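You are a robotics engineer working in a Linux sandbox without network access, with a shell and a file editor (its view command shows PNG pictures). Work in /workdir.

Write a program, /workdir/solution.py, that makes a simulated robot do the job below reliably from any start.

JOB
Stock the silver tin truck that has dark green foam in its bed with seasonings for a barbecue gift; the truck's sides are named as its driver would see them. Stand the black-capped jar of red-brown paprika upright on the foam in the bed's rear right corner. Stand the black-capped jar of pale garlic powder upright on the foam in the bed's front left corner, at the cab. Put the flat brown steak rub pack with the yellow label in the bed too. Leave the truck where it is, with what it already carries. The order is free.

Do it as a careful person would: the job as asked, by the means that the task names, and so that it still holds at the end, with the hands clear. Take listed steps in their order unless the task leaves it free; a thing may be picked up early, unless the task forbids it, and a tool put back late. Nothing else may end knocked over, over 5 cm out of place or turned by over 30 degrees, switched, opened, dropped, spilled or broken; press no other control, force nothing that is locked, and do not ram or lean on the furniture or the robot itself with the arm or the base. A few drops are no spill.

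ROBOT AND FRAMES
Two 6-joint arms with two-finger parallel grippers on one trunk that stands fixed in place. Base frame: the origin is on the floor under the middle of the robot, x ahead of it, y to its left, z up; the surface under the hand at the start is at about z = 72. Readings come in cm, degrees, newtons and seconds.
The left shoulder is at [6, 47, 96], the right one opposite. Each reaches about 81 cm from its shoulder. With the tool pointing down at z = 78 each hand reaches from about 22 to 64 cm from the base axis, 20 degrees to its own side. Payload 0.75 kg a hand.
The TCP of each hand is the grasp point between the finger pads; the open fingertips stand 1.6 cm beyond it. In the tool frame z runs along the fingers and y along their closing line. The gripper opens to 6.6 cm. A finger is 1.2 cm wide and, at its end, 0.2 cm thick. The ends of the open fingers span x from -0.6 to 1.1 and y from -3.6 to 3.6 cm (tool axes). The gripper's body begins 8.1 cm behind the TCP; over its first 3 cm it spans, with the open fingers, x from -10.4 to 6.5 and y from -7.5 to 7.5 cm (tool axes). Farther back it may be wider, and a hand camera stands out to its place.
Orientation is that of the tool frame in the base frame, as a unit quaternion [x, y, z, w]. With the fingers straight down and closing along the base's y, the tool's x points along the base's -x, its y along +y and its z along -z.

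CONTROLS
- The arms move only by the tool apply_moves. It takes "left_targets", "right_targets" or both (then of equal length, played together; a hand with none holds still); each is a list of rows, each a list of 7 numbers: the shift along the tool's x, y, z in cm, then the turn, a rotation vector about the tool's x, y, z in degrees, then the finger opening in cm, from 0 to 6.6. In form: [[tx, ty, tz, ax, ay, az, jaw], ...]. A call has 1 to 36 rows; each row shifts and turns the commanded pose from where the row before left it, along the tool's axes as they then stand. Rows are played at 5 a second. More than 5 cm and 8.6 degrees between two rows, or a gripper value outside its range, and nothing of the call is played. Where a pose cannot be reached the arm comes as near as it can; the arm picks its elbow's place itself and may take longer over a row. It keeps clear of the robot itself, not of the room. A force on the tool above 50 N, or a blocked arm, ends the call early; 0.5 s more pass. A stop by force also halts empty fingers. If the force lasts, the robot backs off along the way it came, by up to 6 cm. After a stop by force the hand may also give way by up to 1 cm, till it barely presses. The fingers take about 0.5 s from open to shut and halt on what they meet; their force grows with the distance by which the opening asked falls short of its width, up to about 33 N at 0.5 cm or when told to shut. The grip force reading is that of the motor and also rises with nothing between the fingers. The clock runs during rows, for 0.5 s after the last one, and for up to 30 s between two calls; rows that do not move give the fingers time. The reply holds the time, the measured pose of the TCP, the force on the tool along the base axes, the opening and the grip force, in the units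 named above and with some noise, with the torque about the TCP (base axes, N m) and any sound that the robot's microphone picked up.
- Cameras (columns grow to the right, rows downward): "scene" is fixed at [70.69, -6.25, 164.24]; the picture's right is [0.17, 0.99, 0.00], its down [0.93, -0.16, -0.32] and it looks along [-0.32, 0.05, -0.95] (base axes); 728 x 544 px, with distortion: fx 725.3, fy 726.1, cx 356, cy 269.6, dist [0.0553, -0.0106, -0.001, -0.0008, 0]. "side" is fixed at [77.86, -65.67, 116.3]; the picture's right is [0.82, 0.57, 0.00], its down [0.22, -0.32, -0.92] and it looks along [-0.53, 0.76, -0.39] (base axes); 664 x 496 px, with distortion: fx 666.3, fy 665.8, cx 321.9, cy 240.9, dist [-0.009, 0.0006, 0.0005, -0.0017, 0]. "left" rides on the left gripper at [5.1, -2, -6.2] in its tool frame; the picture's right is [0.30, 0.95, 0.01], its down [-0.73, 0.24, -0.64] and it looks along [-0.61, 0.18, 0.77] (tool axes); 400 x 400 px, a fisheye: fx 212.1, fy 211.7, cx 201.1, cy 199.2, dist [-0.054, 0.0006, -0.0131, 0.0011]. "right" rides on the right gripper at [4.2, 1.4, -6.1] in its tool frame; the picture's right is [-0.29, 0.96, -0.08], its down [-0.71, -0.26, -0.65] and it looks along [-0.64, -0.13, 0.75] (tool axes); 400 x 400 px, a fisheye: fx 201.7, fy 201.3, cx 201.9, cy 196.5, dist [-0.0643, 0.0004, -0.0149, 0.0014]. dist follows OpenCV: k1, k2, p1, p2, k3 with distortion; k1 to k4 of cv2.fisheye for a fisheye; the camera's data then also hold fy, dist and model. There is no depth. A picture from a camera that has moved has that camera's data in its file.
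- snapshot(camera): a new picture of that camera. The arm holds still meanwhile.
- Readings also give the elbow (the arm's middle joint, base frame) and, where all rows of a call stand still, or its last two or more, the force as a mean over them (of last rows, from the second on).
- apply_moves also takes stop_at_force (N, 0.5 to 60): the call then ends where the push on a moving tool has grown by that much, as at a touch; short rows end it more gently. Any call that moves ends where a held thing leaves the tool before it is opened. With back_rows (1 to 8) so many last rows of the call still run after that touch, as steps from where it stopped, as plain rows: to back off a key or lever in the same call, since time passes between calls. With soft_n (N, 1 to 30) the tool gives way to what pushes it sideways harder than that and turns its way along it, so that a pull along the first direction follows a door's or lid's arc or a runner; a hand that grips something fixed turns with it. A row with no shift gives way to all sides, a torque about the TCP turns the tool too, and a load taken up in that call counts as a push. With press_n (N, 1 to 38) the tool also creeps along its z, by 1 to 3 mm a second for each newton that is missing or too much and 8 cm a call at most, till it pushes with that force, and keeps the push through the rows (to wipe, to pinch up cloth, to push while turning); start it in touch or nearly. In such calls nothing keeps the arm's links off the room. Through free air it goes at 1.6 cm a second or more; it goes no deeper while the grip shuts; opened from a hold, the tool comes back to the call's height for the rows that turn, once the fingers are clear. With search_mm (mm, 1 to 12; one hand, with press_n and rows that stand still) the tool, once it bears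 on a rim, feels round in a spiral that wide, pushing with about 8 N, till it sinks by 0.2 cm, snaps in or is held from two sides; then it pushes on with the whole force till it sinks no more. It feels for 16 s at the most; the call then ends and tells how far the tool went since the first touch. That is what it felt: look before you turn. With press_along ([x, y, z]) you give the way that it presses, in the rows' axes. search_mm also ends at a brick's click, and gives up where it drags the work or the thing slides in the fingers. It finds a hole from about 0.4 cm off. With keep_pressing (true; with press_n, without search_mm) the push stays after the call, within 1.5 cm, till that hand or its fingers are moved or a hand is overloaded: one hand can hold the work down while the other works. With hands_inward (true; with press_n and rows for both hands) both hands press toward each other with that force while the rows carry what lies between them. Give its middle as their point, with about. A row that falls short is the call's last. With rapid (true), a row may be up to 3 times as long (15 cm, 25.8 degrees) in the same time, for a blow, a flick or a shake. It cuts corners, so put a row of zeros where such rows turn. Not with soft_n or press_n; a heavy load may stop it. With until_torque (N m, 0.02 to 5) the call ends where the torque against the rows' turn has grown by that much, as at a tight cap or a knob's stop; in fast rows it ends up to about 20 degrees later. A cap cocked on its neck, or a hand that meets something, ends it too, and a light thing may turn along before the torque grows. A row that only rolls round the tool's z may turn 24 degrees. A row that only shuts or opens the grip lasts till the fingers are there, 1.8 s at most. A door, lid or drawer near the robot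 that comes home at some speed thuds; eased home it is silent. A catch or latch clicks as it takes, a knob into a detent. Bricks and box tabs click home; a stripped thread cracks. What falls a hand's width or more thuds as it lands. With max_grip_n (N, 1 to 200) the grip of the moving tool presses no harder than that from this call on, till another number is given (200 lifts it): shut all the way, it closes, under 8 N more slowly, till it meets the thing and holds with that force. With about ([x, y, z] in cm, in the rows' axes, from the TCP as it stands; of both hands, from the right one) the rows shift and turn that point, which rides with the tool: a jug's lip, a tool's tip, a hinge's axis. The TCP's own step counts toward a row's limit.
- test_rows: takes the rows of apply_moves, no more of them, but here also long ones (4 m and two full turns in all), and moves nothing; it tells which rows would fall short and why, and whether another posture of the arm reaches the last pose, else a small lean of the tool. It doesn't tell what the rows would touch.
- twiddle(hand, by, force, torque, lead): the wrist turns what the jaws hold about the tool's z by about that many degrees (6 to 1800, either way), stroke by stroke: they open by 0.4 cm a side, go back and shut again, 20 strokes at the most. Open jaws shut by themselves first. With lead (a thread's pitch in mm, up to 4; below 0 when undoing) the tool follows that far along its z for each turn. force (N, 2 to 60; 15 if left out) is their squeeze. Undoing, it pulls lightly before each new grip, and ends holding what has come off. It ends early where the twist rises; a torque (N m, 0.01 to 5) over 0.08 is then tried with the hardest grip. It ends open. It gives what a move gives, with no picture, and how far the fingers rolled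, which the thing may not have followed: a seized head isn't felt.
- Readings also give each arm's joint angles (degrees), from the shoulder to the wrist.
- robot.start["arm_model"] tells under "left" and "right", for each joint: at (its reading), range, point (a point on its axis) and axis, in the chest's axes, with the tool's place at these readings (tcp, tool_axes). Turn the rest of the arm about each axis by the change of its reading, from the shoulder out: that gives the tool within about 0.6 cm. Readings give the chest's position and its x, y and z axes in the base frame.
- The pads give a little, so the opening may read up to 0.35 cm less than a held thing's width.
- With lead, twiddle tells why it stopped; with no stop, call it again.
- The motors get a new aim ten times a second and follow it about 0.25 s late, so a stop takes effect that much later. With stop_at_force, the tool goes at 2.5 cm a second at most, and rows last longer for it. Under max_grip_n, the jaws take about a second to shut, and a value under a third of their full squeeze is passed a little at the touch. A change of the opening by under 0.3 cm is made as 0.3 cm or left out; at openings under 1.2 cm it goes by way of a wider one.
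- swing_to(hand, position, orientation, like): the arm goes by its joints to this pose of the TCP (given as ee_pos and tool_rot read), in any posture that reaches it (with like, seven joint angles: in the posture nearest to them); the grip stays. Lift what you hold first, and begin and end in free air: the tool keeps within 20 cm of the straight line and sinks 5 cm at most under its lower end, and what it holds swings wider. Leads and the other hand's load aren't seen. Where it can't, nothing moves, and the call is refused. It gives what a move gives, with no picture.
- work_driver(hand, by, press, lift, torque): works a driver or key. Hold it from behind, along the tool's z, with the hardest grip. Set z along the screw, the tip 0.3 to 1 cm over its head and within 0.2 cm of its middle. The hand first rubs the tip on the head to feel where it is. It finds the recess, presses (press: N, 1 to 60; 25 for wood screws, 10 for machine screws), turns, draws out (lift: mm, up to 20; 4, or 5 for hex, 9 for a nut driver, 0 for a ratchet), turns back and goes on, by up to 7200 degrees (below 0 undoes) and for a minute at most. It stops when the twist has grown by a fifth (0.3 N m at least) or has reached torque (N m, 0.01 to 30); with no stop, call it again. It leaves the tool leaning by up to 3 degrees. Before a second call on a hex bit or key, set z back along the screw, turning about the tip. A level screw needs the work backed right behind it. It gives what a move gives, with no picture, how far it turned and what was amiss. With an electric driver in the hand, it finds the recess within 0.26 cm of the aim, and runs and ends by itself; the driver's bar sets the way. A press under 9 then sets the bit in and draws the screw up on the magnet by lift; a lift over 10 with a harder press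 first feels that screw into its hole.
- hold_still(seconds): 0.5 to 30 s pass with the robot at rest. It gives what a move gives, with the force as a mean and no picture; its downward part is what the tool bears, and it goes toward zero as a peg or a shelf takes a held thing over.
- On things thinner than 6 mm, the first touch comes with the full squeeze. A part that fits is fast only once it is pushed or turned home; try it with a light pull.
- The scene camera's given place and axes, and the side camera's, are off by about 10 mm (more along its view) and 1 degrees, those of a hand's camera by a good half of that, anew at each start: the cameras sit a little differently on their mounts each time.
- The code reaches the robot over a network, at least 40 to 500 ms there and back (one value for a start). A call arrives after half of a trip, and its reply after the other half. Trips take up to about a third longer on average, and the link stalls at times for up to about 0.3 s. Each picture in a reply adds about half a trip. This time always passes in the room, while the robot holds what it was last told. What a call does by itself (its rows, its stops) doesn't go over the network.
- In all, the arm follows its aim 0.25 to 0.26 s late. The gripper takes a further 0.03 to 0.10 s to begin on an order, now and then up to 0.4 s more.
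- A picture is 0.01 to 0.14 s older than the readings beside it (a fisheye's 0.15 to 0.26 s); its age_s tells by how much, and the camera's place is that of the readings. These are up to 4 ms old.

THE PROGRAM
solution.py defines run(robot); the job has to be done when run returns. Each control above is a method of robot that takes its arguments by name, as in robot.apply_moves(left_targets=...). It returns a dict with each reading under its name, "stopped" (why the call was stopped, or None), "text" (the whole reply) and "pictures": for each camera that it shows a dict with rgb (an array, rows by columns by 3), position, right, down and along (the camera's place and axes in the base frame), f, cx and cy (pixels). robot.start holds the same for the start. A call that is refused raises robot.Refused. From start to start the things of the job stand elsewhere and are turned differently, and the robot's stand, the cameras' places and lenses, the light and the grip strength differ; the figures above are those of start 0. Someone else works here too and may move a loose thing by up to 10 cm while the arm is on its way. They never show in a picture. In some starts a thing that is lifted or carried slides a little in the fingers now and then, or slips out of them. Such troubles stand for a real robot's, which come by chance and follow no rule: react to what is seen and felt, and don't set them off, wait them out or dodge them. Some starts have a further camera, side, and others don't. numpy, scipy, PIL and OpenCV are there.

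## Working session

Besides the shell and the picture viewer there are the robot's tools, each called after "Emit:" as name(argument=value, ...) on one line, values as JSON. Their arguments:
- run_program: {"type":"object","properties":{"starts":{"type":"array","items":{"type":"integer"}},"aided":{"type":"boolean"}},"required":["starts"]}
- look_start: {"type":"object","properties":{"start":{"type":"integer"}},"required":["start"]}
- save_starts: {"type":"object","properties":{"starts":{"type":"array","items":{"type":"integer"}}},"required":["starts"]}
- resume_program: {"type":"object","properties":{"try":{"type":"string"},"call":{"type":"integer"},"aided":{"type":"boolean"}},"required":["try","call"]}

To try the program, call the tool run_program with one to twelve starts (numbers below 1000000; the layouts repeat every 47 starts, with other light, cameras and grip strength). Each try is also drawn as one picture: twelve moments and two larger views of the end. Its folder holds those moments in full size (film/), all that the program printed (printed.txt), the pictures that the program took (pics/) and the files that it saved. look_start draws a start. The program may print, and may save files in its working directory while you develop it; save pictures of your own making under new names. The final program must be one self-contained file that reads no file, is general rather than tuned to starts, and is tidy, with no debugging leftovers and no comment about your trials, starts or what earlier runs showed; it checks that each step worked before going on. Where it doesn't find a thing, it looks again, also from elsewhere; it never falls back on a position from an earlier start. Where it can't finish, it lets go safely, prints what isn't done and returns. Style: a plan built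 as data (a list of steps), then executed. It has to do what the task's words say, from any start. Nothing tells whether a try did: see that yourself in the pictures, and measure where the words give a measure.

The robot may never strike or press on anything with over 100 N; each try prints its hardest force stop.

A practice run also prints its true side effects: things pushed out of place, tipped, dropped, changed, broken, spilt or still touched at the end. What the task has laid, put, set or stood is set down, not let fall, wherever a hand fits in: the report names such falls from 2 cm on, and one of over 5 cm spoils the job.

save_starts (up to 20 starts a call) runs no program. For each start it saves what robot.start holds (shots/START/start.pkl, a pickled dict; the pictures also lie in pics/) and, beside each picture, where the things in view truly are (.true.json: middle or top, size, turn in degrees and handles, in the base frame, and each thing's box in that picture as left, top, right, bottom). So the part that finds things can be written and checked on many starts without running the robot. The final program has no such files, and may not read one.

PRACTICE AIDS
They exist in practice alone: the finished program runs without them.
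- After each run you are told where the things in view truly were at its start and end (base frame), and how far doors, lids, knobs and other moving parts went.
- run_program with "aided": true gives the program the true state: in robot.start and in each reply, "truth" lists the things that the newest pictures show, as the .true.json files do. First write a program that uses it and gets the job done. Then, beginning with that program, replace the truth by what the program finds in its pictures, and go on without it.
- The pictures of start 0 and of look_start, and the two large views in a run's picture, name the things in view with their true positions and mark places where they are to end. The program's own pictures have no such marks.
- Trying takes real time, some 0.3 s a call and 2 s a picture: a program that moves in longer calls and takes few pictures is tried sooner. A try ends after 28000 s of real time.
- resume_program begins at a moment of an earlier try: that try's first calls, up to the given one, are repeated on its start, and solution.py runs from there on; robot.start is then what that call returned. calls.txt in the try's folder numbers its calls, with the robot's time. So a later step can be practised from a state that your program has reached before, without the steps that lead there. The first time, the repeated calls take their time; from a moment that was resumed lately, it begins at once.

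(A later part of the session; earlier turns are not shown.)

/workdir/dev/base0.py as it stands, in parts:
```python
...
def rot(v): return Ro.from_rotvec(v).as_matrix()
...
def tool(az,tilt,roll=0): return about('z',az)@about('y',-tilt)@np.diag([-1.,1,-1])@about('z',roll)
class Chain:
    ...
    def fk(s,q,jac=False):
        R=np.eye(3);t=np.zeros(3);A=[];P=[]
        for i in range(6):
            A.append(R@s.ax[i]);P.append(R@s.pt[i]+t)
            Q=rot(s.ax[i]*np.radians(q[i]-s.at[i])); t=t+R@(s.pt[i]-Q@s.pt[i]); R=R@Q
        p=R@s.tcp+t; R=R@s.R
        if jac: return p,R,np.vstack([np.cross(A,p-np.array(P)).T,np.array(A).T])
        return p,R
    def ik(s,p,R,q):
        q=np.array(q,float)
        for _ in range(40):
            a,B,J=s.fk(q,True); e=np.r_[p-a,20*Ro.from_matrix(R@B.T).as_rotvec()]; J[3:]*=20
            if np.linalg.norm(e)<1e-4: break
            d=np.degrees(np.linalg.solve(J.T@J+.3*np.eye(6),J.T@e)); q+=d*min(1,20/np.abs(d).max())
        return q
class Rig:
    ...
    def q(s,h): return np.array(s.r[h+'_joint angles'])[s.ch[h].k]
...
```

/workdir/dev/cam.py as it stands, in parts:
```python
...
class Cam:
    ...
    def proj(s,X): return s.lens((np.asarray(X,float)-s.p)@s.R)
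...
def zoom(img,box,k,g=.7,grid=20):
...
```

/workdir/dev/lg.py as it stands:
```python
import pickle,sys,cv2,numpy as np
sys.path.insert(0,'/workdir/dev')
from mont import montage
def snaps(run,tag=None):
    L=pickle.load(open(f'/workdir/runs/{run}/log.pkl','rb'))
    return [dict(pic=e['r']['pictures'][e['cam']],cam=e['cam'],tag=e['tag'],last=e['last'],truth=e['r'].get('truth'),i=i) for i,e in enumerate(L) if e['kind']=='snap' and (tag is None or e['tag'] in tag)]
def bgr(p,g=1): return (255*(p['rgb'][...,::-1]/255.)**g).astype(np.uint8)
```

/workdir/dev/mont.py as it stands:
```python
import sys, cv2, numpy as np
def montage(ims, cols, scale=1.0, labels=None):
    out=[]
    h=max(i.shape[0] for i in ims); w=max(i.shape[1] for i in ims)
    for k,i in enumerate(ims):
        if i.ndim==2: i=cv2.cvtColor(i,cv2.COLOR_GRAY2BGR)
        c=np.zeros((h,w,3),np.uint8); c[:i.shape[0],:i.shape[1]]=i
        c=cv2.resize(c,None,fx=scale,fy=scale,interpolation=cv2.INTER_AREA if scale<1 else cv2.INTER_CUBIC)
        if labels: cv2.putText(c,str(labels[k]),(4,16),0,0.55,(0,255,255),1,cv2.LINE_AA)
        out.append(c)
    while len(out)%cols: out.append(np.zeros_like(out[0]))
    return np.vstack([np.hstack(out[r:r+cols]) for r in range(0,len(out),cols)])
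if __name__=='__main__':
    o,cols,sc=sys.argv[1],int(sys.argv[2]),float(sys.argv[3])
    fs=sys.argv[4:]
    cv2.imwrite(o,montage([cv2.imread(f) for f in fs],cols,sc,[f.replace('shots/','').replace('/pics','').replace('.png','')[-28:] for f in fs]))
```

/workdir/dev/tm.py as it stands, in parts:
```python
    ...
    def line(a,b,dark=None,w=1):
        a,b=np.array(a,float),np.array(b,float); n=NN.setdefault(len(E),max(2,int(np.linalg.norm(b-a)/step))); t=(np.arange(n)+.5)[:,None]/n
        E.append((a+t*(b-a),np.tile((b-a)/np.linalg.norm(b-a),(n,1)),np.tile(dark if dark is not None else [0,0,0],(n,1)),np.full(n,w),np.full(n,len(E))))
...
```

Emit:
run_program(starts=[8,1,4], aided=true)

```text
start 8: the program ran to its end; ended at 403 s after 252 calls; force stops 0; side effects: none; picture: runs/006_start8/film.png
truly, at the start (base frame, cm): paprika jar middle [47.1, -23.1, 76.9], turned 77.0 degrees; truck bed's rear right corner top [43.5, 12.4, 77.0], turned -85.0 degrees; garlic jar middle [41.4, 23.5, 77.2], turned -25.0 degrees; truck bed's front left corner top [49.8, 1.7, 76.8], turned -85.0 degrees; steak rub pack middle [22.2, -16.9, 77.3], turned -63.0 degrees; gift truck bed top [46.5, 7.3, 77.3], turned -85.0 degrees; jar cap middle [47.1, -23.1, 80.7], turned 77.0 degrees; jar cap middle [41.4, 23.5, 81.2], turned -25.0 degrees; gift truck front right wheel middle [41.2, -8.3, 75.2], turned to 0.0 degrees (shut 0.0, open 360.0); tin gift truck middle [47.0, 1.9, 79.1], turned -85.0 degrees; gift truck rear right wheel middle [39.4, 11.1, 75.2], turned to 0.0 degrees (shut 0.0, open 360.0); lemon candy bar middle [49.9, 10.4, 79.9], turned 6.0 degrees; cocoa candy bar middle [50.1, 8.6, 79.9], turned 18.0 degrees; gift truck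 front left wheel middle [54.6, -7.0, 75.2], turned to 0.0 degrees (shut 0.0, open 360.0); paper shred tuft middle [50.2, 13.4, 77.8]; paper shred tuft middle [48.6, -32.7, 73.6]
truly, at the end (base frame, cm): paprika jar middle [47.1, -22.1, 76.9], turned 79.0 degrees; truck bed's rear right corner top [43.5, 12.4, 77.0], turned -85.0 degrees; garlic jar middle [41.5, 23.1, 77.2], turned -27.0 degrees; truck bed's front left corner top [49.8, 1.7, 76.8], turned -85.0 degrees; steak rub pack middle [22.2, -16.9, 77.3], turned -63.0 degrees; gift truck bed top [46.5, 7.3, 77.3], turned -85.0 degrees; jar cap middle [41.5, 23.1, 81.2], turned -27.0 degrees; mint candy bar middle [43.9, -39.9, 73.2], turned -98.0 degrees; wooden heart middle [40.2, -50.1, 72.9], turned -110.0 degrees; jar cap middle [47.1, -22.1, 80.7], turned 79.0 degrees; paper shred tuft middle [48.6, -32.7, 73.6]; wooden heart middle [47.0, -51.3, 72.9], turned -103.0 degrees; hot glue stick middle [53.7, -56.8, 78.2], turned 164.0 degrees; hot glue stick middle [55.8, -55.6, 78.2], turned 74.0 degrees; cherry candy bar middle [53.8, -43.9, 73.2], turned -127.0 degrees; stick-on gift bow middle [52.5, 49.4, 73.7], turned -104.0 degrees
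truly, parts that move: gift truck front right wheel turns from 0 (shut) to 360 (open) degrees: 0 at the start, 0 to 0 on the way, 0 at the end; gift truck rear right wheel turns from 0 (shut) to 360 (open) degrees: 0 at the start, 0 to 0 on the way, 0 at the end; gift truck front left wheel turns from 0 (shut) to 360 (open) degrees: 0 at the start, 0 to 0 on the way, 0 at the end; gift truck rear left wheel turns from 0 (shut) to 360 (open) degrees: 0 at the start, 0 to 0 on the way, 0 at the end

start 1: the program ran to its end; ended at 317 s after 251 calls; force stops 0; side effects: none; picture: runs/006_start1/film.png
truly, at the start (base frame, cm): paprika jar middle [38.9, -26.3, 74.9], turned 164.0 degrees; truck bed's rear right corner top [49.5, 7.9, 75.0], turned -98.0 degrees; garlic jar middle [40.2, 28.9, 75.2], turned -133.0 degrees; truck bed's front left corner top [52.8, -3.5, 74.8], turned -98.0 degrees; steak rub pack middle [30.6, -25.0, 75.2], turned 174.0 degrees; gift truck bed top [51.1, 2.5, 75.3], turned -98.0 degrees; jar cap middle [40.2, 28.9, 79.0], turned -133.0 degrees; gift truck rear right wheel middle [45.3, 7.6, 73.2], turned to 0.0 degrees (shut 0.0, open 360.0); jar cap middle [38.9, -26.3, 78.4], turned 164.0 degrees; lemon candy bar middle [55.0, 4.5, 77.7], turned -1.0 degrees; cocoa candy bar middle [54.7, 2.8, 77.7], turned -1.0 degrees; paper shred tuft middle [56.1, 7.2, 75.7]; floral foam block middle [51.1, 2.5, 73.8], turned -98.0 degrees; paper shred tuft middle [54.0, -0.6, 75.9]; gift truck rear left wheel middle [58.1, 5.7, 73.2], turned to 0.0 degrees (shut 0.0, open 360.0); gift truck front right wheel middle [42.6, -10.8, 73.2], turned to 0.0 degrees (shut 0.0, open 360.0)
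truly, at the end (base frame, cm): paprika jar middle [39.1, -25.2, 74.9], turned 167.0 degrees; truck bed's rear right corner top [49.5, 7.9, 75.0], turned -98.0 degrees; garlic jar middle [40.5, 28.8, 75.2], turned -130.0 degrees; truck bed's front left corner top [52.8, -3.5, 74.8], turned -98.0 degrees; steak rub pack middle [30.6, -25.0, 75.2], turned 174.0 degrees; gift truck bed top [51.1, 2.5, 75.3], turned -98.0 degrees; jar cap middle [40.5, 28.8, 79.0], turned -130.0 degrees; jar cap middle [39.1, -25.2, 78.4], turned 167.0 degrees; wooden heart middle [41.1, -49.6, 71.1], turned -49.0 degrees; mint candy bar middle [43.1, -35.8, 71.4], turned -117.0 degrees; stick-on gift bow middle [49.9, 42.1, 71.8], turned -60.0 degrees; cherry candy bar middle [53.2, -39.9, 71.4], turned -89.0 degrees; paper shred tuft middle [49.7, -28.9, 71.7]; wooden heart middle [52.5, -50.3, 71.1], turned -111.0 degrees; hot glue stick middle [63.6, -45.8, 76.1], turned -165.0 degrees; hot glue stick middle [60.1, -61.2, 78.9], turned 52.0 degrees
truly, parts that move: gift truck rear right wheel turns from 0 (shut) to 360 (open) degrees: 0 at the start, 0 to 0 on the way, 0 at the end; gift truck rear left wheel turns from 0 (shut) to 360 (open) degrees: 0 at the start, 0 to 0 on the way, 0 at the end; gift truck front right wheel turns from 0 (shut) to 360 (open) degrees: 0 at the start, 0 to 0 on the way, 0 at the end; gift truck front left wheel turns from 0 (shut) to 360 (open) degrees: 0 at the start, 0 to 0 on the way, 0 at the end

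start 4: the program ran to its end; ended at 356 s after 250 calls; force stops 0; side effects: none; picture: runs/006_start4/film.png
truly, at the start (base frame, cm): paprika jar middle [37.7, -21.7, 74.5], turned -131.0 degrees; truck bed's rear right corner top [40.9, 13.7, 74.2], turned -74.0 degrees; garlic jar middle [37.2, 29.0, 74.4], turned -22.0 degrees; truck bed's front left corner top [48.6, 4.8, 74.0], turned -74.0 degrees; steak rub pack middle [24.7, -20.8, 74.3], turned -168.0 degrees; gift truck bed top [44.6, 9.5, 74.5], turned -74.0 degrees; jar cap middle [37.7, -21.7, 78.5], turned -131.0 degrees; jar cap middle [37.2, 29.0, 78.2], turned -22.0 degrees; lemon candy bar middle [47.2, 12.9, 76.9], turned 12.0 degrees; cocoa candy bar middle [47.7, 11.3, 76.9], turned 12.0 degrees; paper shred tuft middle [47.2, 15.9, 75.0]; paper shred tuft middle [48.3, 7.8, 75.1]; gift truck rear right wheel middle [37.2, 11.8, 72.5], turned to 0.0 degrees (shut 0.0, open 360.0); floral foam block middle [44.6, 9.5, 73.1], turned -74.0 degrees; gift truck rear left wheel middle [49.6, 15.3, 72.5], turned to 0.0 degrees (shut 0.0, open 360.0); gift truck front right wheel middle [42.3, -6.0, 72.5], turned to 0.0 degrees (shut 0.0, open 360.0)
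truly, at the end (base frame, cm): paprika jar middle [36.9, -19.6, 74.5], turned -130.0 degrees; truck bed's rear right corner top [40.9, 13.7, 74.2], turned -74.0 degrees; garlic jar middle [37.3, 28.4, 74.4], turned -23.0 degrees; truck bed's front left corner top [48.6, 4.8, 74.0], turned -74.0 degrees; steak rub pack middle [24.7, -20.8, 74.3], turned -168.0 degrees; gift truck bed top [44.6, 9.5, 74.5], turned -74.0 degrees; jar cap middle [37.3, 28.4, 78.2], turned -23.0 degrees; jar cap middle [36.9, -19.6, 78.5], turned -129.0 degrees; mint candy bar middle [42.1, -38.7, 70.7], turned -70.0 degrees; stick-on gift bow middle [43.3, 42.3, 71.0], turned -108.0 degrees; box lid middle [52.7, 54.1, 78.8], turned -139.0 degrees; wooden heart middle [45.4, -52.3, 70.4], turned -96.0 degrees; paper shred tuft middle [48.4, -30.0, 71.0]; cherry candy bar middle [51.6, -37.5, 70.7], turned -94.0 degrees; wooden heart middle [51.2, -47.1, 70.4], turned -94.0 degrees; gift box middle [52.7, 54.1, 74.4], turned -139.0 degrees
truly, parts that move: gift truck rear right wheel turns from 0 (shut) to 360 (open) degrees: 0 at the start, 0 to 0 on the way, 0 at the end; gift truck rear left wheel turns from 0 (shut) to 360 (open) degrees: 0 at the start, 0 to 0 on the way, 0 at the end; gift truck front right wheel turns from 0 (shut) to 360 (open) degrees: 0 at the start, 0 to 0 on the way, 0 at the end; gift truck front left wheel turns from 0 (shut) to 360 (open) degrees: 0 at the start, 0 to 0 on the way, 0 at the end
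```

```bash
cd /workdir && cat > dev/k1.py <<'E'
import sys; sys.path.insert(0,'dev')
from base0 import *
L=pickle.load(open('runs/006_start8/log.pkl','rb'))
k=0
for e in L[15:60]:
    t=[t for t in e['r'].get('truth',[]) if t['name']=='garlic jar']
    if e['kind']=='go': print('go',e.get('small'),e['r']['time_s'],np.round(e['cmd'][0],2),e['r']['left_ee_pos'],t and t[0]['centre'],np.round(e['q']-e['qc'],2))
    else: print('snap',t and t[0]['centre'])
E
python3 dev/k1.py
```

```text
go None 21.2 [41.4 23.5 98.1] [41.1, 23.53, 96.33] [40.9, 23.3, 92.6] [ 0.23  1.95  0.58 -0.2   0.03  0.26]
go None 23.4 [43.23  6.22 98.31] [42.94, 6.36, 97.98] [42.9, 6.0, 94.1] [ 0.08  0.01  0.49  0.13  0.37 -0.7 ]
snap [42.9, 5.9, 94.1]
go 1 26.1 [43.95  6.27 97.96] [43.44, 6.33, 97.6] [43.4, 6.0, 93.7] [ 0.45 -0.16  0.8  -0.16  0.3  -0.1 ]
go 1 27.8 [43.95  6.21 98.22] [43.49, 6.26, 97.77] [43.4, 5.9, 93.9] [ 0.41 -0.22  1.1  -0.17 -0.14 -0.08]
go None 29.5 [37.97  2.84 96.81] [37.85, 3.0, 94.71] [38.6, 2.0, 91.2] [-0.02  1.97  0.12 -0.02  0.68  0.07]
snap [38.6, 2.0, 91.2]
go 1 32.1 [40.42  3.62 97.61] [39.92, 3.76, 96.05] [40.7, 2.7, 92.6] [ 0.42  0.91  0.98 -0.26  0.02  0.01]
go 1 34.2 [40.5   3.67 96.99] [40.16, 3.69, 96.18] [41.0, 2.6, 92.7] [ 0.35  0.54  0.32 -0.14  0.36 -0.16]
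go 1 36.0 [40.42  2.54 96.88] [40.06, 2.88, 96.39] [40.9, 1.8, 92.9] [ 0.08 -0.3   1.11  0.01  0.01 -0.39]
go 1 37.7 [39.81  3.25 97.94] [39.81, 3.27, 95.88] [40.6, 2.2, 92.4] [-0.01  2.02  0.17 -0.14 -0.08 -0.35]
go 1 39.2 [39.4   3.62 97.69] [39.29, 3.58, 95.59] [40.1, 2.5, 92.1] [ 0.14  2.26 -0.1  -0.05  0.42 -0.38]
go 1 40.3 [40.5   3.59 96.2 ] [40.12, 3.57, 95.82] [41.0, 2.5, 92.4] [ 0.39  0.13  0.23 -0.27  0.33  0.08]
go 1 42.1 [40.52  3.73 95.7 ] [40.21, 3.65, 95.61] [41.1, 2.5, 92.2] [ 0.42 -0.02  0.08 -0.26  0.25  0.03]
go 1 43.8 [40.43  3.78 95.86] [40.21, 3.65, 95.6] [41.1, 2.5, 92.2] [ 0.36  0.25 -0.03 -0.23  0.09 -0.04]
go 1 46.5 [40.74  5.25 95.5 ] [40.5, 5.2, 93.85] [41.4, 4.2, 90.4] [ 0.29  1.72 -0.13 -0.12  0.44 -0.12]
go 1 48.2 [40.86  5.69 95.33] [40.53, 5.62, 93.33] [41.4, 4.6, 89.9] [ 0.4   2.07 -0.01 -0.21  0.32 -0.01]
go None 50.4 [ 31.75  16.38 101.78] [32.02, 16.04, 100.9] [32.0, 15.3, 97.2] [ 0.28  1.86 -0.59 -0.39 -0.06 -0.01]
snap [31.9, 15.3, 97.2]
go 1 52.9 [ 31.97  16.61 102.22] [31.95, 16.5, 101.03] [31.8, 15.8, 97.4] [ 0.33  1.54  0.17 -0.41  0.14  0.04]
go 1 54.9 [ 31.92  16.83 101.77] [31.89, 16.63, 100.81] [31.8, 15.9, 97.1] [ 0.42  1.52 -0.22 -0.45  0.3   0.02]
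go None 57.6 [ 55.26  10.67 100.58] [54.66, 10.45, 100.06] [55.9, 9.5, 96.9] [ 0.48  0.01  0.39 -0.12  0.92 -0.1 ]
snap [56.1, 9.4, 97.0]
go 1 59.9 [ 55.11  11.47 102.04] [54.85, 11.06, 99.81] [56.0, 10.1, 96.6] [ 0.56  1.96  0.04 -0.47  0.47  0.34]
go 1 61.2 [ 54.81  11.82 102.02] [54.65, 11.33, 99.55] [55.8, 10.4, 96.4] [ 0.6   2.41 -0.32 -0.46  0.67  0.42]
go 1 63.0 [ 54.98  11.59 103.04] [54.69, 11.26, 100.4] [55.8, 10.3, 97.2] [ 0.49  2.14  0.52 -0.15  0.31 -0.02]
go 1 65.1 [ 54.62  11.82 102.52] [54.56, 11.39, 100.08] [55.7, 10.4, 96.9] [ 0.48  2.56 -0.47 -0.38  0.68  0.16]
go 1 67.2 [ 54.93  11.52 102.03] [54.63, 11.34, 100.14] [55.8, 10.4, 97.0] [ 0.39  1.54  0.21 -0.33  0.73  0.07]
go 1 68.7 [ 54.43  10.89 102.32] [54.22, 10.79, 100.13] [55.4, 9.8, 96.9] [ 0.33  1.71  0.5  -0.32  0.35  0.05]
go 1 69.9 [ 53.82  10.48 102.96] [53.62, 10.31, 100.02] [54.8, 9.3, 96.8] [ 0.29  2.37  0.68 -0.21  0.17 -0.01]
go 1 71.6 [ 53.61   9.46 102.58] [53.36, 9.4, 100.71] [54.5, 8.4, 97.5] [ 0.26  1.34  0.58 -0.31  0.36  0.02]
go 1 73.1 [ 53.61   8.9  102.03] [53.23, 8.98, 100.99] [54.4, 7.9, 97.8] [ 0.24  0.37  0.64 -0.15  0.6  -0.09]
go 1 74.8 [ 53.6    9.   101.95] [53.28, 8.94, 101.04] [54.5, 7.9, 97.8] [ 0.32  0.5   0.26 -0.24  0.64  0.05]
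go None 77.2 [ 38.39  19.07 102.75] [38.65, 18.77, 101.79] [38.5, 18.3, 98.1] [ 0.16  1.75 -0.57 -0.15  0.16  0.07]
snap [38.4, 18.4, 98.0]
go 1 80.0 [ 37.12  17.99 102.29] [37.09, 17.88, 101.12] [36.9, 17.4, 97.4] [ 0.2   1.59 -0.09 -0.16  0.52 -0.18]
go 1 81.9 [ 37.32  15.43 102.28] [37.0, 15.71, 102.14] [36.9, 15.2, 98.4] [ 0.09 -0.39  0.75 -0.12  0.2  -0.35]
go None 83.8 [42.33 15.81 98.77] [41.59, 15.82, 98.61] [41.3, 15.5, 94.7] [ 0.64 -0.73  1.41 -0.19 -0.2  -0.25]
snap [41.3, 15.5, 94.7]
go 1 86.4 [44.7  16.06 98.06] [44.11, 16.21, 97.76] [43.8, 15.9, 93.9] [ 0.52 -0.59  1.4  -0.38 -0.18  0.17]
go 1 87.5 [44.76 16.04 98.14] [44.26, 16.09, 97.9] [44.0, 15.8, 94.0] [ 0.45 -0.46  1.18 -0.4  -0.18  0.13]
go 1 90.4 [45.75 15.35 96.74] [45.14, 15.45, 96.46] [44.8, 15.2, 92.6] [ 0.51 -0.45  1.16 -0.39  0.04  0.17]
go 1 92.1 [45.85 15.39 96.55] [45.23, 15.39, 96.3] [45.0, 15.1, 92.4] [ 0.62 -0.43  1.08 -0.4   0.11  0.25]
go 1 93.8 [45.86 15.56 96.32] [45.52, 15.44, 96.31] [45.2, 15.2, 92.5] [ 0.49 -0.3   0.42 -0.41  0.05  0.17]
go 1 95.4 [45.08 15.65 96.09] [45.06, 15.56, 95.52] [44.7, 15.3, 91.6] [ 0.24  0.9  -0.4  -0.24  0.41 -0.24]
```

```bash
cd /workdir && cat > dev/k2.py <<'E'
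import sys; sys.path.insert(0,'dev')
from base0 import *
from scipy.optimize import least_squares
def grav(ch,q):
    R=np.eye(3);t=np.zeros(3);A=[];P=[]
    for i in range(6):
        A.append(R@ch.ax[i]);P.append(R@ch.pt[i]+t)
        Q=rot(ch.ax[i]*np.radians(q[i]-ch.at[i])); t=t+R@(ch.pt[i]-Q@ch.pt[i]); R=R@Q
    p=R@ch.tcp+t; R=R@ch.R
    M=[(.8,(P[1]*.3+P[2]*.7),1),(.75,(P[2]+P[4])/2,2),(.9,p+R@[-1,0,-11],5)]
    return np.array([sum(m*np.cross(c-P[i],[0,0,-1])@A[i] for m,c,k in M if k>=i) for i in range(6)])*.0981
for s in(8,1,4):
  L=pickle.load(open(f'runs/006_start{s}/log.pkl','rb'))
  for h,n in(('left','garlic jar'),('right','paprika jar')):
    ch=Chain(L[0]['r']['arm_model'][h],np.array([0,0,96.]))
    D=[]
    for e in L:
        if e['kind']=='go' and e['h']==h and e['r'][h+'_opening']<5 and e['r'][h+'_ee_pos'][2]>90:
            t=[t for t in e['r'].get('truth',[]) if t['name']==n]
            p=np.array(e['r'][h+'_ee_pos']);R=Ro.from_quat(e['r'][h+'_tool_rot']).as_matrix()
            if t: q=ch.ik(p,R,e['q']); D.append((q,np.array(t[0]['centre']),grav(ch,q),e['q']-e['qc'],p,R,e['q']))
    X=np.array([d[1] for d in D])
    print(s,h,len(D),'fk mismatch',np.std([ch.fk(d[6])[0]-d[4] for d in D],0).round(3),np.mean([ch.fk(d[6])[0]-d[4] for d in D],0).round(3))
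    for name,mask in(('none',[0,0,0]),('off',[1,0,0]),('off+sag',[1,1,0]),('off+sag+fric',[1,1,1])):
        def f(x):
            o=[]
            for q,c,g,dq,*_ in D:
                p,R=ch.fk(q+mask[0]*x[3:9]+mask[1]*x[9:15]*g+mask[2]*x[15:21]*dq); o.append(p+R@x[:3]-c)
            return np.r_[np.ravel(o),x[3:]*.02]
        x=least_squares(f,np.zeros(21)).x; r=f(x)[:-18].reshape(-1,3)
        print('  ',name,r.std(0).round(3),np.diff(r,axis=0).std(0).round(3),x[:3].round(2),*[x[3+6*i:9+6*i].round(2) for i in range(3) if mask[i]])
E
OMP_NUM_THREADS=1 python3 dev/k2.py
```

```text
8 left 97 fk mismatch [0.021 0.026 0.03 ] [-0.012 -0.011 -0.004]
   none [0.184 0.117 0.125] [0.12  0.096 0.076] [ 0.78 -0.11  3.58]
   off [0.037 0.069 0.066] [0.044 0.056 0.054] [1.02 0.01 3.55] [-0.55 -0.17  0.44  2.13 -1.1   0.  ]
   off+sag [0.04  0.066 0.051] [0.043 0.059 0.047] [ 1.13 -0.02  3.46] [-0.55 -0.29  0.4   2.08 -1.2  -0.  ] [ 0.    0.02  0.06 -1.7  -1.41 -0.02]
   off+sag+fric [0.04  0.06  0.048] [0.046 0.056 0.052] [ 1.14 -0.02  3.42] [-0.47 -0.11  0.37  2.   -1.18  0.  ] [ 0.    0.01  0.05 -1.62 -1.46 -0.01] [-0.2  -0.02  0.04 -0.28  0.07  0.8 ]
8 right 95 fk mismatch [0.024 0.027 0.035] [0.005 0.002 0.008]
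   none [0.081 0.079 0.067] [0.056 0.046 0.054] [0.87 0.15 3.57]
   off [0.033 0.037 0.054] [0.044 0.038 0.049] [0.98 0.08 3.53] [ 0.3  -0.15  0.37 -0.61 -0.79  0.  ]
   off+sag [0.032 0.038 0.052] [0.045 0.038 0.049] [0.96 0.08 3.49] [ 0.31  0.01  1.08 -0.63 -0.75  0.  ] [-0.   -0.01 -0.21  0.13  0.26 -0.02]
   off+sag+fric [0.034 0.035 0.049] [0.047 0.037 0.05 ] [1.   0.08 3.52] [ 0.32 -0.07  1.06 -0.67 -0.84 -0.  ] [ 0.   -0.   -0.2  -0.15  0.29 -0.02] [-0.02  0.02  0.06 -0.09  0.1   0.04]
1 left 97 fk mismatch [0.024 0.025 0.031] [0.    0.002 0.002]
   none [0.299 0.193 0.243] [0.2   0.152 0.133] [ 0.94 -0.06  3.29]
   off [0.059 0.075 0.086] [0.053 0.058 0.061] [1.2  0.12 3.33] [-1.3  -0.27  0.58  4.52 -1.07 -0.  ]
   off+sag [0.067 0.07  0.059] [0.056 0.059 0.049] [1.32 0.1  3.35] [-1.28 -0.85  0.85  4.42 -1.31 -0.  ] [ 0.    0.05  0.02 -1.53 -1.25 -0.1 ]
   off+sag+fric [0.054 0.057 0.058] [0.054 0.065 0.055] [1.21 0.05 3.54] [-1.63 -1.09  0.83  4.84 -1.05 -0.  ] [-0.    0.06  0.02  0.35 -0.47 -0.03] [-0.23 -0.02  0.02 -0.58  0.    1.69]
1 right 95 fk mismatch [0.023 0.024 0.038] [-0.004  0.    -0.001]
   none [0.13  0.134 0.092] [0.093 0.083 0.056] [0.81 0.27 3.01]
   off [0.043 0.082 0.057] [0.052 0.066 0.049] [1.12 0.   3.06] [ 0.83  0.05 -0.25 -1.54 -0.47  0.  ]
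   off+sag [0.042 0.085 0.039] [0.051 0.069 0.043] [1.05 0.   3.24] [ 0.84 -0.65  0.34 -1.57 -0.54 -0.  ] [-0.    0.05 -0.09  1.31  0.35 -0.05]
   off+sag+fric [0.049 0.063 0.036] [0.063 0.062 0.042] [ 1.12 -0.01  3.23] [ 0.8  -0.64  0.47 -1.42 -0.82 -0.  ] [-0.    0.04 -0.11  0.41  0.36 -0.  ] [-0.15  0.    0.01 -0.7  -0.19 -0.08]
4 left 97 fk mismatch [0.022 0.021 0.029] [-0.005  0.003 -0.003]
   none [0.143 0.134 0.093] [0.084 0.076 0.058] [ 1.05 -0.07  3.37]
   off [0.036 0.073 0.051] [0.043 0.056 0.053] [1.4  0.07 3.46] [ 0.29 -0.38  0.42 -0.14 -1.34  0.  ]
   off+sag [0.038 0.073 0.041] [0.043 0.058 0.049] [1.4  0.06 3.43] [ 0.3  -0.51  0.47 -0.15 -1.26 -0.  ] [ 0.    0.02  0.02 -0.32 -0.75 -0.06]
   off+sag+fric [0.045 0.058 0.04 ] [0.05  0.057 0.047] [1.45 0.03 3.41] [ 0.26 -0.42  0.47 -0.21 -1.25 -0.  ] [ 0.    0.01  0.01 -0.89 -1.03 -0.04] [ 0.   -0.01  0.04 -0.41  0.16 -1.36]
4 right 95 fk mismatch [0.025 0.026 0.035] [ 0.002 -0.004 -0.008]
   none [0.18  0.171 0.202] [0.128 0.098 0.096] [ 1.01 -0.12  3.38]
   off [0.059 0.045 0.049] [0.058 0.046 0.044] [0.84 0.02 3.58] [-1.33 -0.28  0.2   3.33  0.52  0.  ]
   off+sag [0.058 0.044 0.048] [0.058 0.045 0.045] [0.82 0.03 3.5 ] [-1.32 -0.14  0.69  3.3   0.71 -0.  ] [-0.    0.   -0.14 -0.09 -0.38 -0.01]
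   off+sag+fric [0.057 0.044 0.045] [0.059 0.044 0.047] [0.83 0.03 3.5 ] [-1.32 -0.16  0.89  3.29  0.67  0.  ] [-0.    0.   -0.19 -0.12 -0.29 -0.01] [ 0.   -0.03 -0.03 -0.03 -0.05 -0.08]
```

```bash
cd /workdir && cat > dev/k3.py <<'E'
import sys; sys.path.insert(0,'dev')
from base0 import *
import cv2
from mont import montage
exec(open('dev/k2.py').read().split('for s in')[0])
ims=[]
for s in(8,1,4):
  L=pickle.load(open(f'runs/006_start{s}/log.pkl','rb'))
  for h in('left','right'):
    ch=Chain(L[0]['r']['arm_model'][h],np.array([0,0,96.]))
    D=[]
    for e in L:
        if e['kind']=='go' and e['h']==h and e['r'][h+'_opening']<5 and e['r'][h+'_ee_pos'][2]>90:
            p=np.array(e['r'][h+'_ee_pos']);R=Ro.from_quat(e['r'][h+'_tool_rot']).as_matrix()
            q=ch.ik(p,R,e['q']); D.append((q,e['qc'],grav(ch,q),e.get('small',0)))
    Q,C,G,S=[np.array(x) for x in zip(*D)]
    for j in range(6):
        im=np.full((200,300,3),255,np.uint8); sc=[60,30,40,80,80,80][j]
        cv2.line(im,(0,100),(300,100),(200,)*3); cv2.line(im,(150,0),(150,200),(200,)*3); cv2.rectangle(im,(0,0),(299,199),(0,0,0))
        for v in(-2,-1,1,2): cv2.line(im,(145,100-v*sc),(155,100-v*sc),(0,0,0))
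        for v in(-10,-1,-.1,.1,1,10): x=int(150+25*np.arcsinh(v*10)); cv2.line(im,(x,96),(x,104),(0,0,0))
        for i in range(1,len(Q)):
            g=(abs(G[i,j])-abs(G[:,j]).min())/(np.ptp(abs(G[:,j]))+1e-9)
            cv2.circle(im,(int(150+25*np.arcsinh(10*(Q[i,j]-Q[i-1,j]))),int(100-sc*(C[i,j]-Q[i,j]))),2,(255*(1-g),0,255*g),-1)
        ims.append(im)
cv2.imwrite('view/m1.png',montage(ims,6))
E
OMP_NUM_THREADS=1 python3 dev/k3.py
```

```text
(no output)
```

View /workdir/view/m1.png

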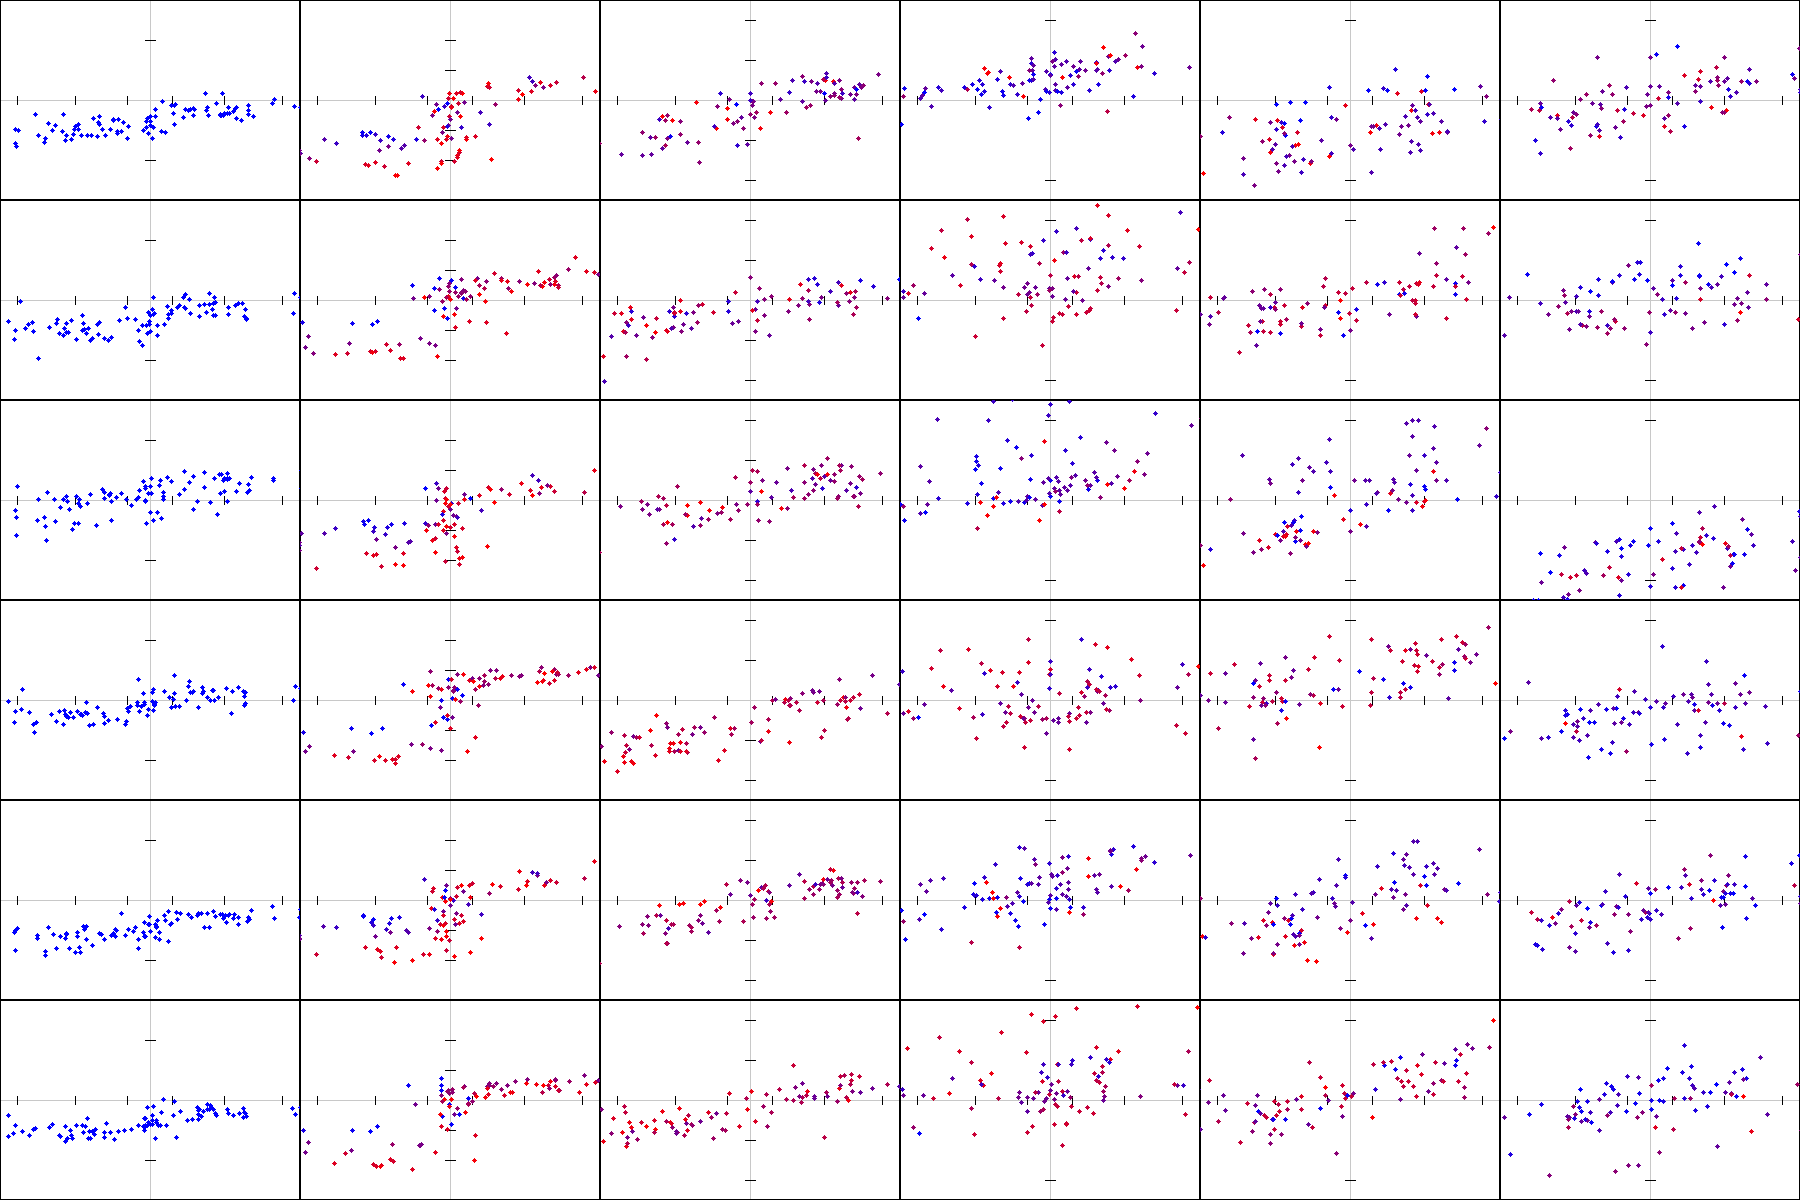

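```bash
cd /workdir && cat > dev/k4.py <<'E'
import sys; sys.path.insert(0,'dev')
from base0 import *
from scipy.optimize import least_squares
exec(open('dev/k2.py').read().split('for s in')[0])
for s in(8,1,4):
  L=pickle.load(open(f'runs/006_start{s}/log.pkl','rb'))
  for h in('left','right'):
    r0=L[0]['r']; ch=Chain(r0['arm_model'][h],np.array([0,0,96.])); p0=np.array(r0[h+'_ee_pos']); R0=Ro.from_quat(r0[h+'_tool_rot']).as_matrix()
    D=[]
    for e in L:
        if e['kind']=='go' and e['h']==h and e['r'][h+'_opening']<5 and e['r'][h+'_ee_pos'][2]>90:
            D.append((e['q'],e['qc'],grav(ch,e['q']),e['cmd'][0],ch.fk(e['qc'],True)[2]))
    Q,C,G,P,J=[np.array(x) for x in zip(*D)]; dQ=np.diff(Q,axis=0); m=abs(dQ)>.25
    def f(x):
        tw=np.c_[x[:3]+np.cross(np.radians(x[3:6]),P-p0),np.tile(np.radians(x[3:6]),(len(P),1))]
        c=C+np.degrees(np.linalg.solve(J,tw[...,None])[...,0])
        return ((c-Q)[1:]-(x[6:12]+x[18:24]*abs(G[1:]))*np.sign(dQ)-x[12:18]*G[1:])*m
    x=least_squares(lambda x:np.r_[f(x).ravel(),x[12:]*.3],np.zeros(24),loss='soft_l1',f_scale=.1).x
    print(s,h,'dp',x[:3].round(2),'dR',x[3:6].round(2),'to vertical',np.degrees(Ro.from_matrix(tool(0,0)@R0.T).as_rotvec()).round(2))
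    print('    w',x[6:12].round(2),'wg',x[18:].round(2),'kg',x[12:18].round(2),'G',abs(G).mean(0).round(1),'res',np.sqrt((f(x)**2).sum(0)/m.sum(0)).round(2))
print(L[3]['r']['pictures']['scene']['right'],[e for e in L if e['kind']=='snap'][3]['r']['pictures']['left'].items().__repr__()[-420:])
E
OMP_NUM_THREADS=1 python3 dev/k4.py
```

```text
8 left dp [-0.25 -0.08  0.02] dR [ 0.35  0.   -0.5 ] to vertical [-0.57 -0.57  0.11]
    w [0.17 0.42 3.02 0.12 0.18 0.2 ] wg [-0.    0.11 -0.63  0.21  0.04  0.  ] kg [ 0.   -0.12 -0.09  0.14 -0.14  0.  ] G [0.  6.5 4.  0.1 0.4 0. ] res [0.13 0.39 0.33 0.17 0.23 0.19]
8 right dp [-0.21 -0.02  0.8 ] dR [ 0.42 -1.    0.42] to vertical [ 0.46 -0.57  0.  ]
    w [0.19 0.73 0.84 0.15 0.16 0.17] wg [ 0.    0.06 -0.09 -0.2   0.1  -0.  ] kg [ 0.   -0.21  0.   -0.47  0.02  0.01] G [0.  7.5 4.1 0.1 0.4 0. ] res [0.12 0.34 0.34 0.18 0.24 0.23]
1 left dp [ 0.34 -0.12  0.68] dR [-0.64 -0.86  0.76] to vertical [-0.46 -0.57  0.  ]
    w [0.19 0.47 0.94 0.16 0.29 0.25] wg [-0.    0.1  -0.1   0.19 -0.01  0.  ] kg [-0.   -0.17 -0.12  0.22 -0.27 -0.  ] G [0.  6.5 4.  0.1 0.4 0. ] res [0.12 0.18 0.29 0.18 0.21 0.22]
1 right dp [-0.19 -0.03  0.36] dR [ 0.46 -0.38 -0.16] to vertical [ 0.46 -0.46 -0.11]
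    w [0.18 0.58 0.3  0.1  0.06 0.13] wg [ 0.    0.1   0.07 -0.    0.45 -0.  ] kg [-0.   -0.16 -0.04 -0.56  0.15  0.  ] G [0.  7.4 4.  0.1 0.4 0. ] res [0.09 0.26 0.24 0.16 0.18 0.19]
4 left dp [-0.08 -0.32  0.47] dR [-0.31 -0.57 -0.37] to vertical [-0.57 -0.46  0.  ]
    w [0.18 0.15 0.89 0.18 0.36 0.2 ] wg [ 0.    0.13 -0.09  0.   -0.19 -0.  ] kg [ 0.   -0.12 -0.12 -0.16 -0.06 -0.  ] G [0.  6.5 4.  0.1 0.4 0. ] res [0.12 0.19 0.28 0.16 0.23 0.2 ]
4 right dp [-0.09  0.22  0.76] dR [ 0.64 -0.94  0.35] to vertical [ 0.57 -0.46  0.  ]
    w [0.17 0.46 0.74 0.09 0.3  0.17] wg [-0.    0.09 -0.07  0.34 -0.1   0.  ] kg [ 0.   -0.2  -0.08 -0.64 -0.1  -0.01] G [0.  7.4 4.  0.1 0.4 0. ] res [0.08 0.15 0.28 0.19 0.2  0.16]
[-0.2329 -0.9725  0.    ]     [[0, 1, 0],
        [0, 0, 0],
        [1, 0, 0],
        ...,
        [0, 1, 0],
        [0, 0, 0],
        [1, 0, 0]],

       [[0, 1, 0],
        [1, 0, 0],
        [0, 0, 0],
        ...,
        [0, 0, 0],
        [0, 0, 0],
        [2, 0, 0]],

       [[4, 3, 4],
        [0, 0, 0],
        [0, 0, 0],
        ...,
        [0, 0, 0],
        [1, 0, 0],
        [1, 0, 0]]], shape=(400, 400, 3), dtype=uint8))])
```

```bash
cd /workdir && cat > dev/v1.py <<'E'
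import sys; sys.path.insert(0,'dev')
from lg import *
from cam import *
ims=[]
for r in ('006_start8','006_start1','006_start4'):
    S=snaps(r,['pre','held'])
    for k in (1,5): ims.append(zoom(S[k]['pic']['rgb'],(110,40,290,230),3,.7,0))
cv2.imwrite('view/m1.png',montage(ims,3))
E
python3 dev/v1.py
```

```text
(no output)
```

View /workdir/view/m1.png

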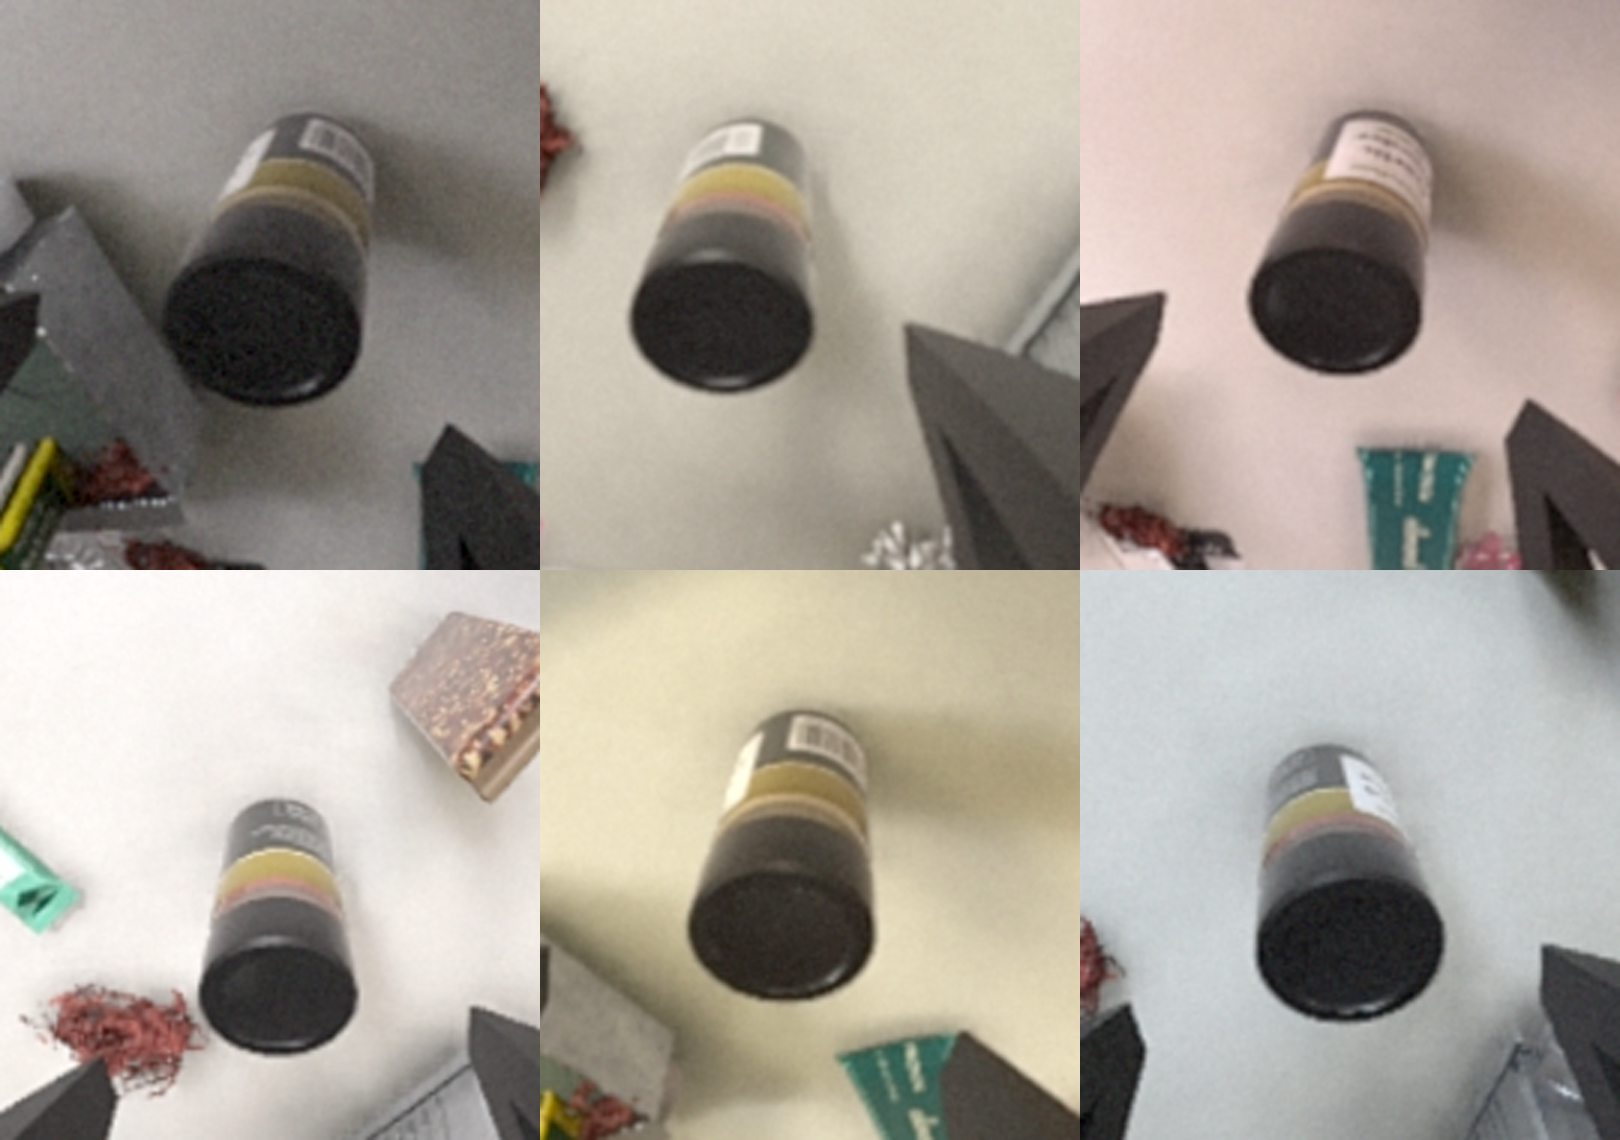

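```bash
cd /workdir && cat > dev/v1.py <<'E'
import sys; sys.path.insert(0,'dev')
from lg import *
from cam import *
S=snaps('004_start3',['fing'])
ims=[]
for k in (0,1,4,5):
    s=S[k]; c=Cam(s['pic']); h=s['cam']; o=s['last'][h+'_opening']; p=np.array(s['last'][h+'_ee_pos']); R=Ro.from_quat(s['last'][h+'_tool_rot']).as_matrix()
    im=zoom(c.rgb,(0,110,400,400),2,.55,0)
    for sg in(-1,1):
        for z in(1.6,0,-2,-4):
          for x,y,col in((.6,0,(0,255,0)),(-.6,0,(0,0,255))):
            u=c.proj(p+R@[x,sg*(o/2+y),z]); cv2.circle(im,(int((u[0]+.5)*2),int((u[1]-110+.5)*2)),2,col,-1)
    ims.append(im)
cv2.imwrite('view/m1.png',montage(ims,2))
ims=[]
for r in('004_start3','004_start5','004_start8'):
    for s in snaps(r,['steak rub pack']): ims.append(zoom(s['pic']['rgb'],(110,20,290,220),2,.8,0))
cv2.imwrite('view/m2.png',montage(ims,5,.9))
E
python3 dev/v1.py
```

```text
(no output)
```

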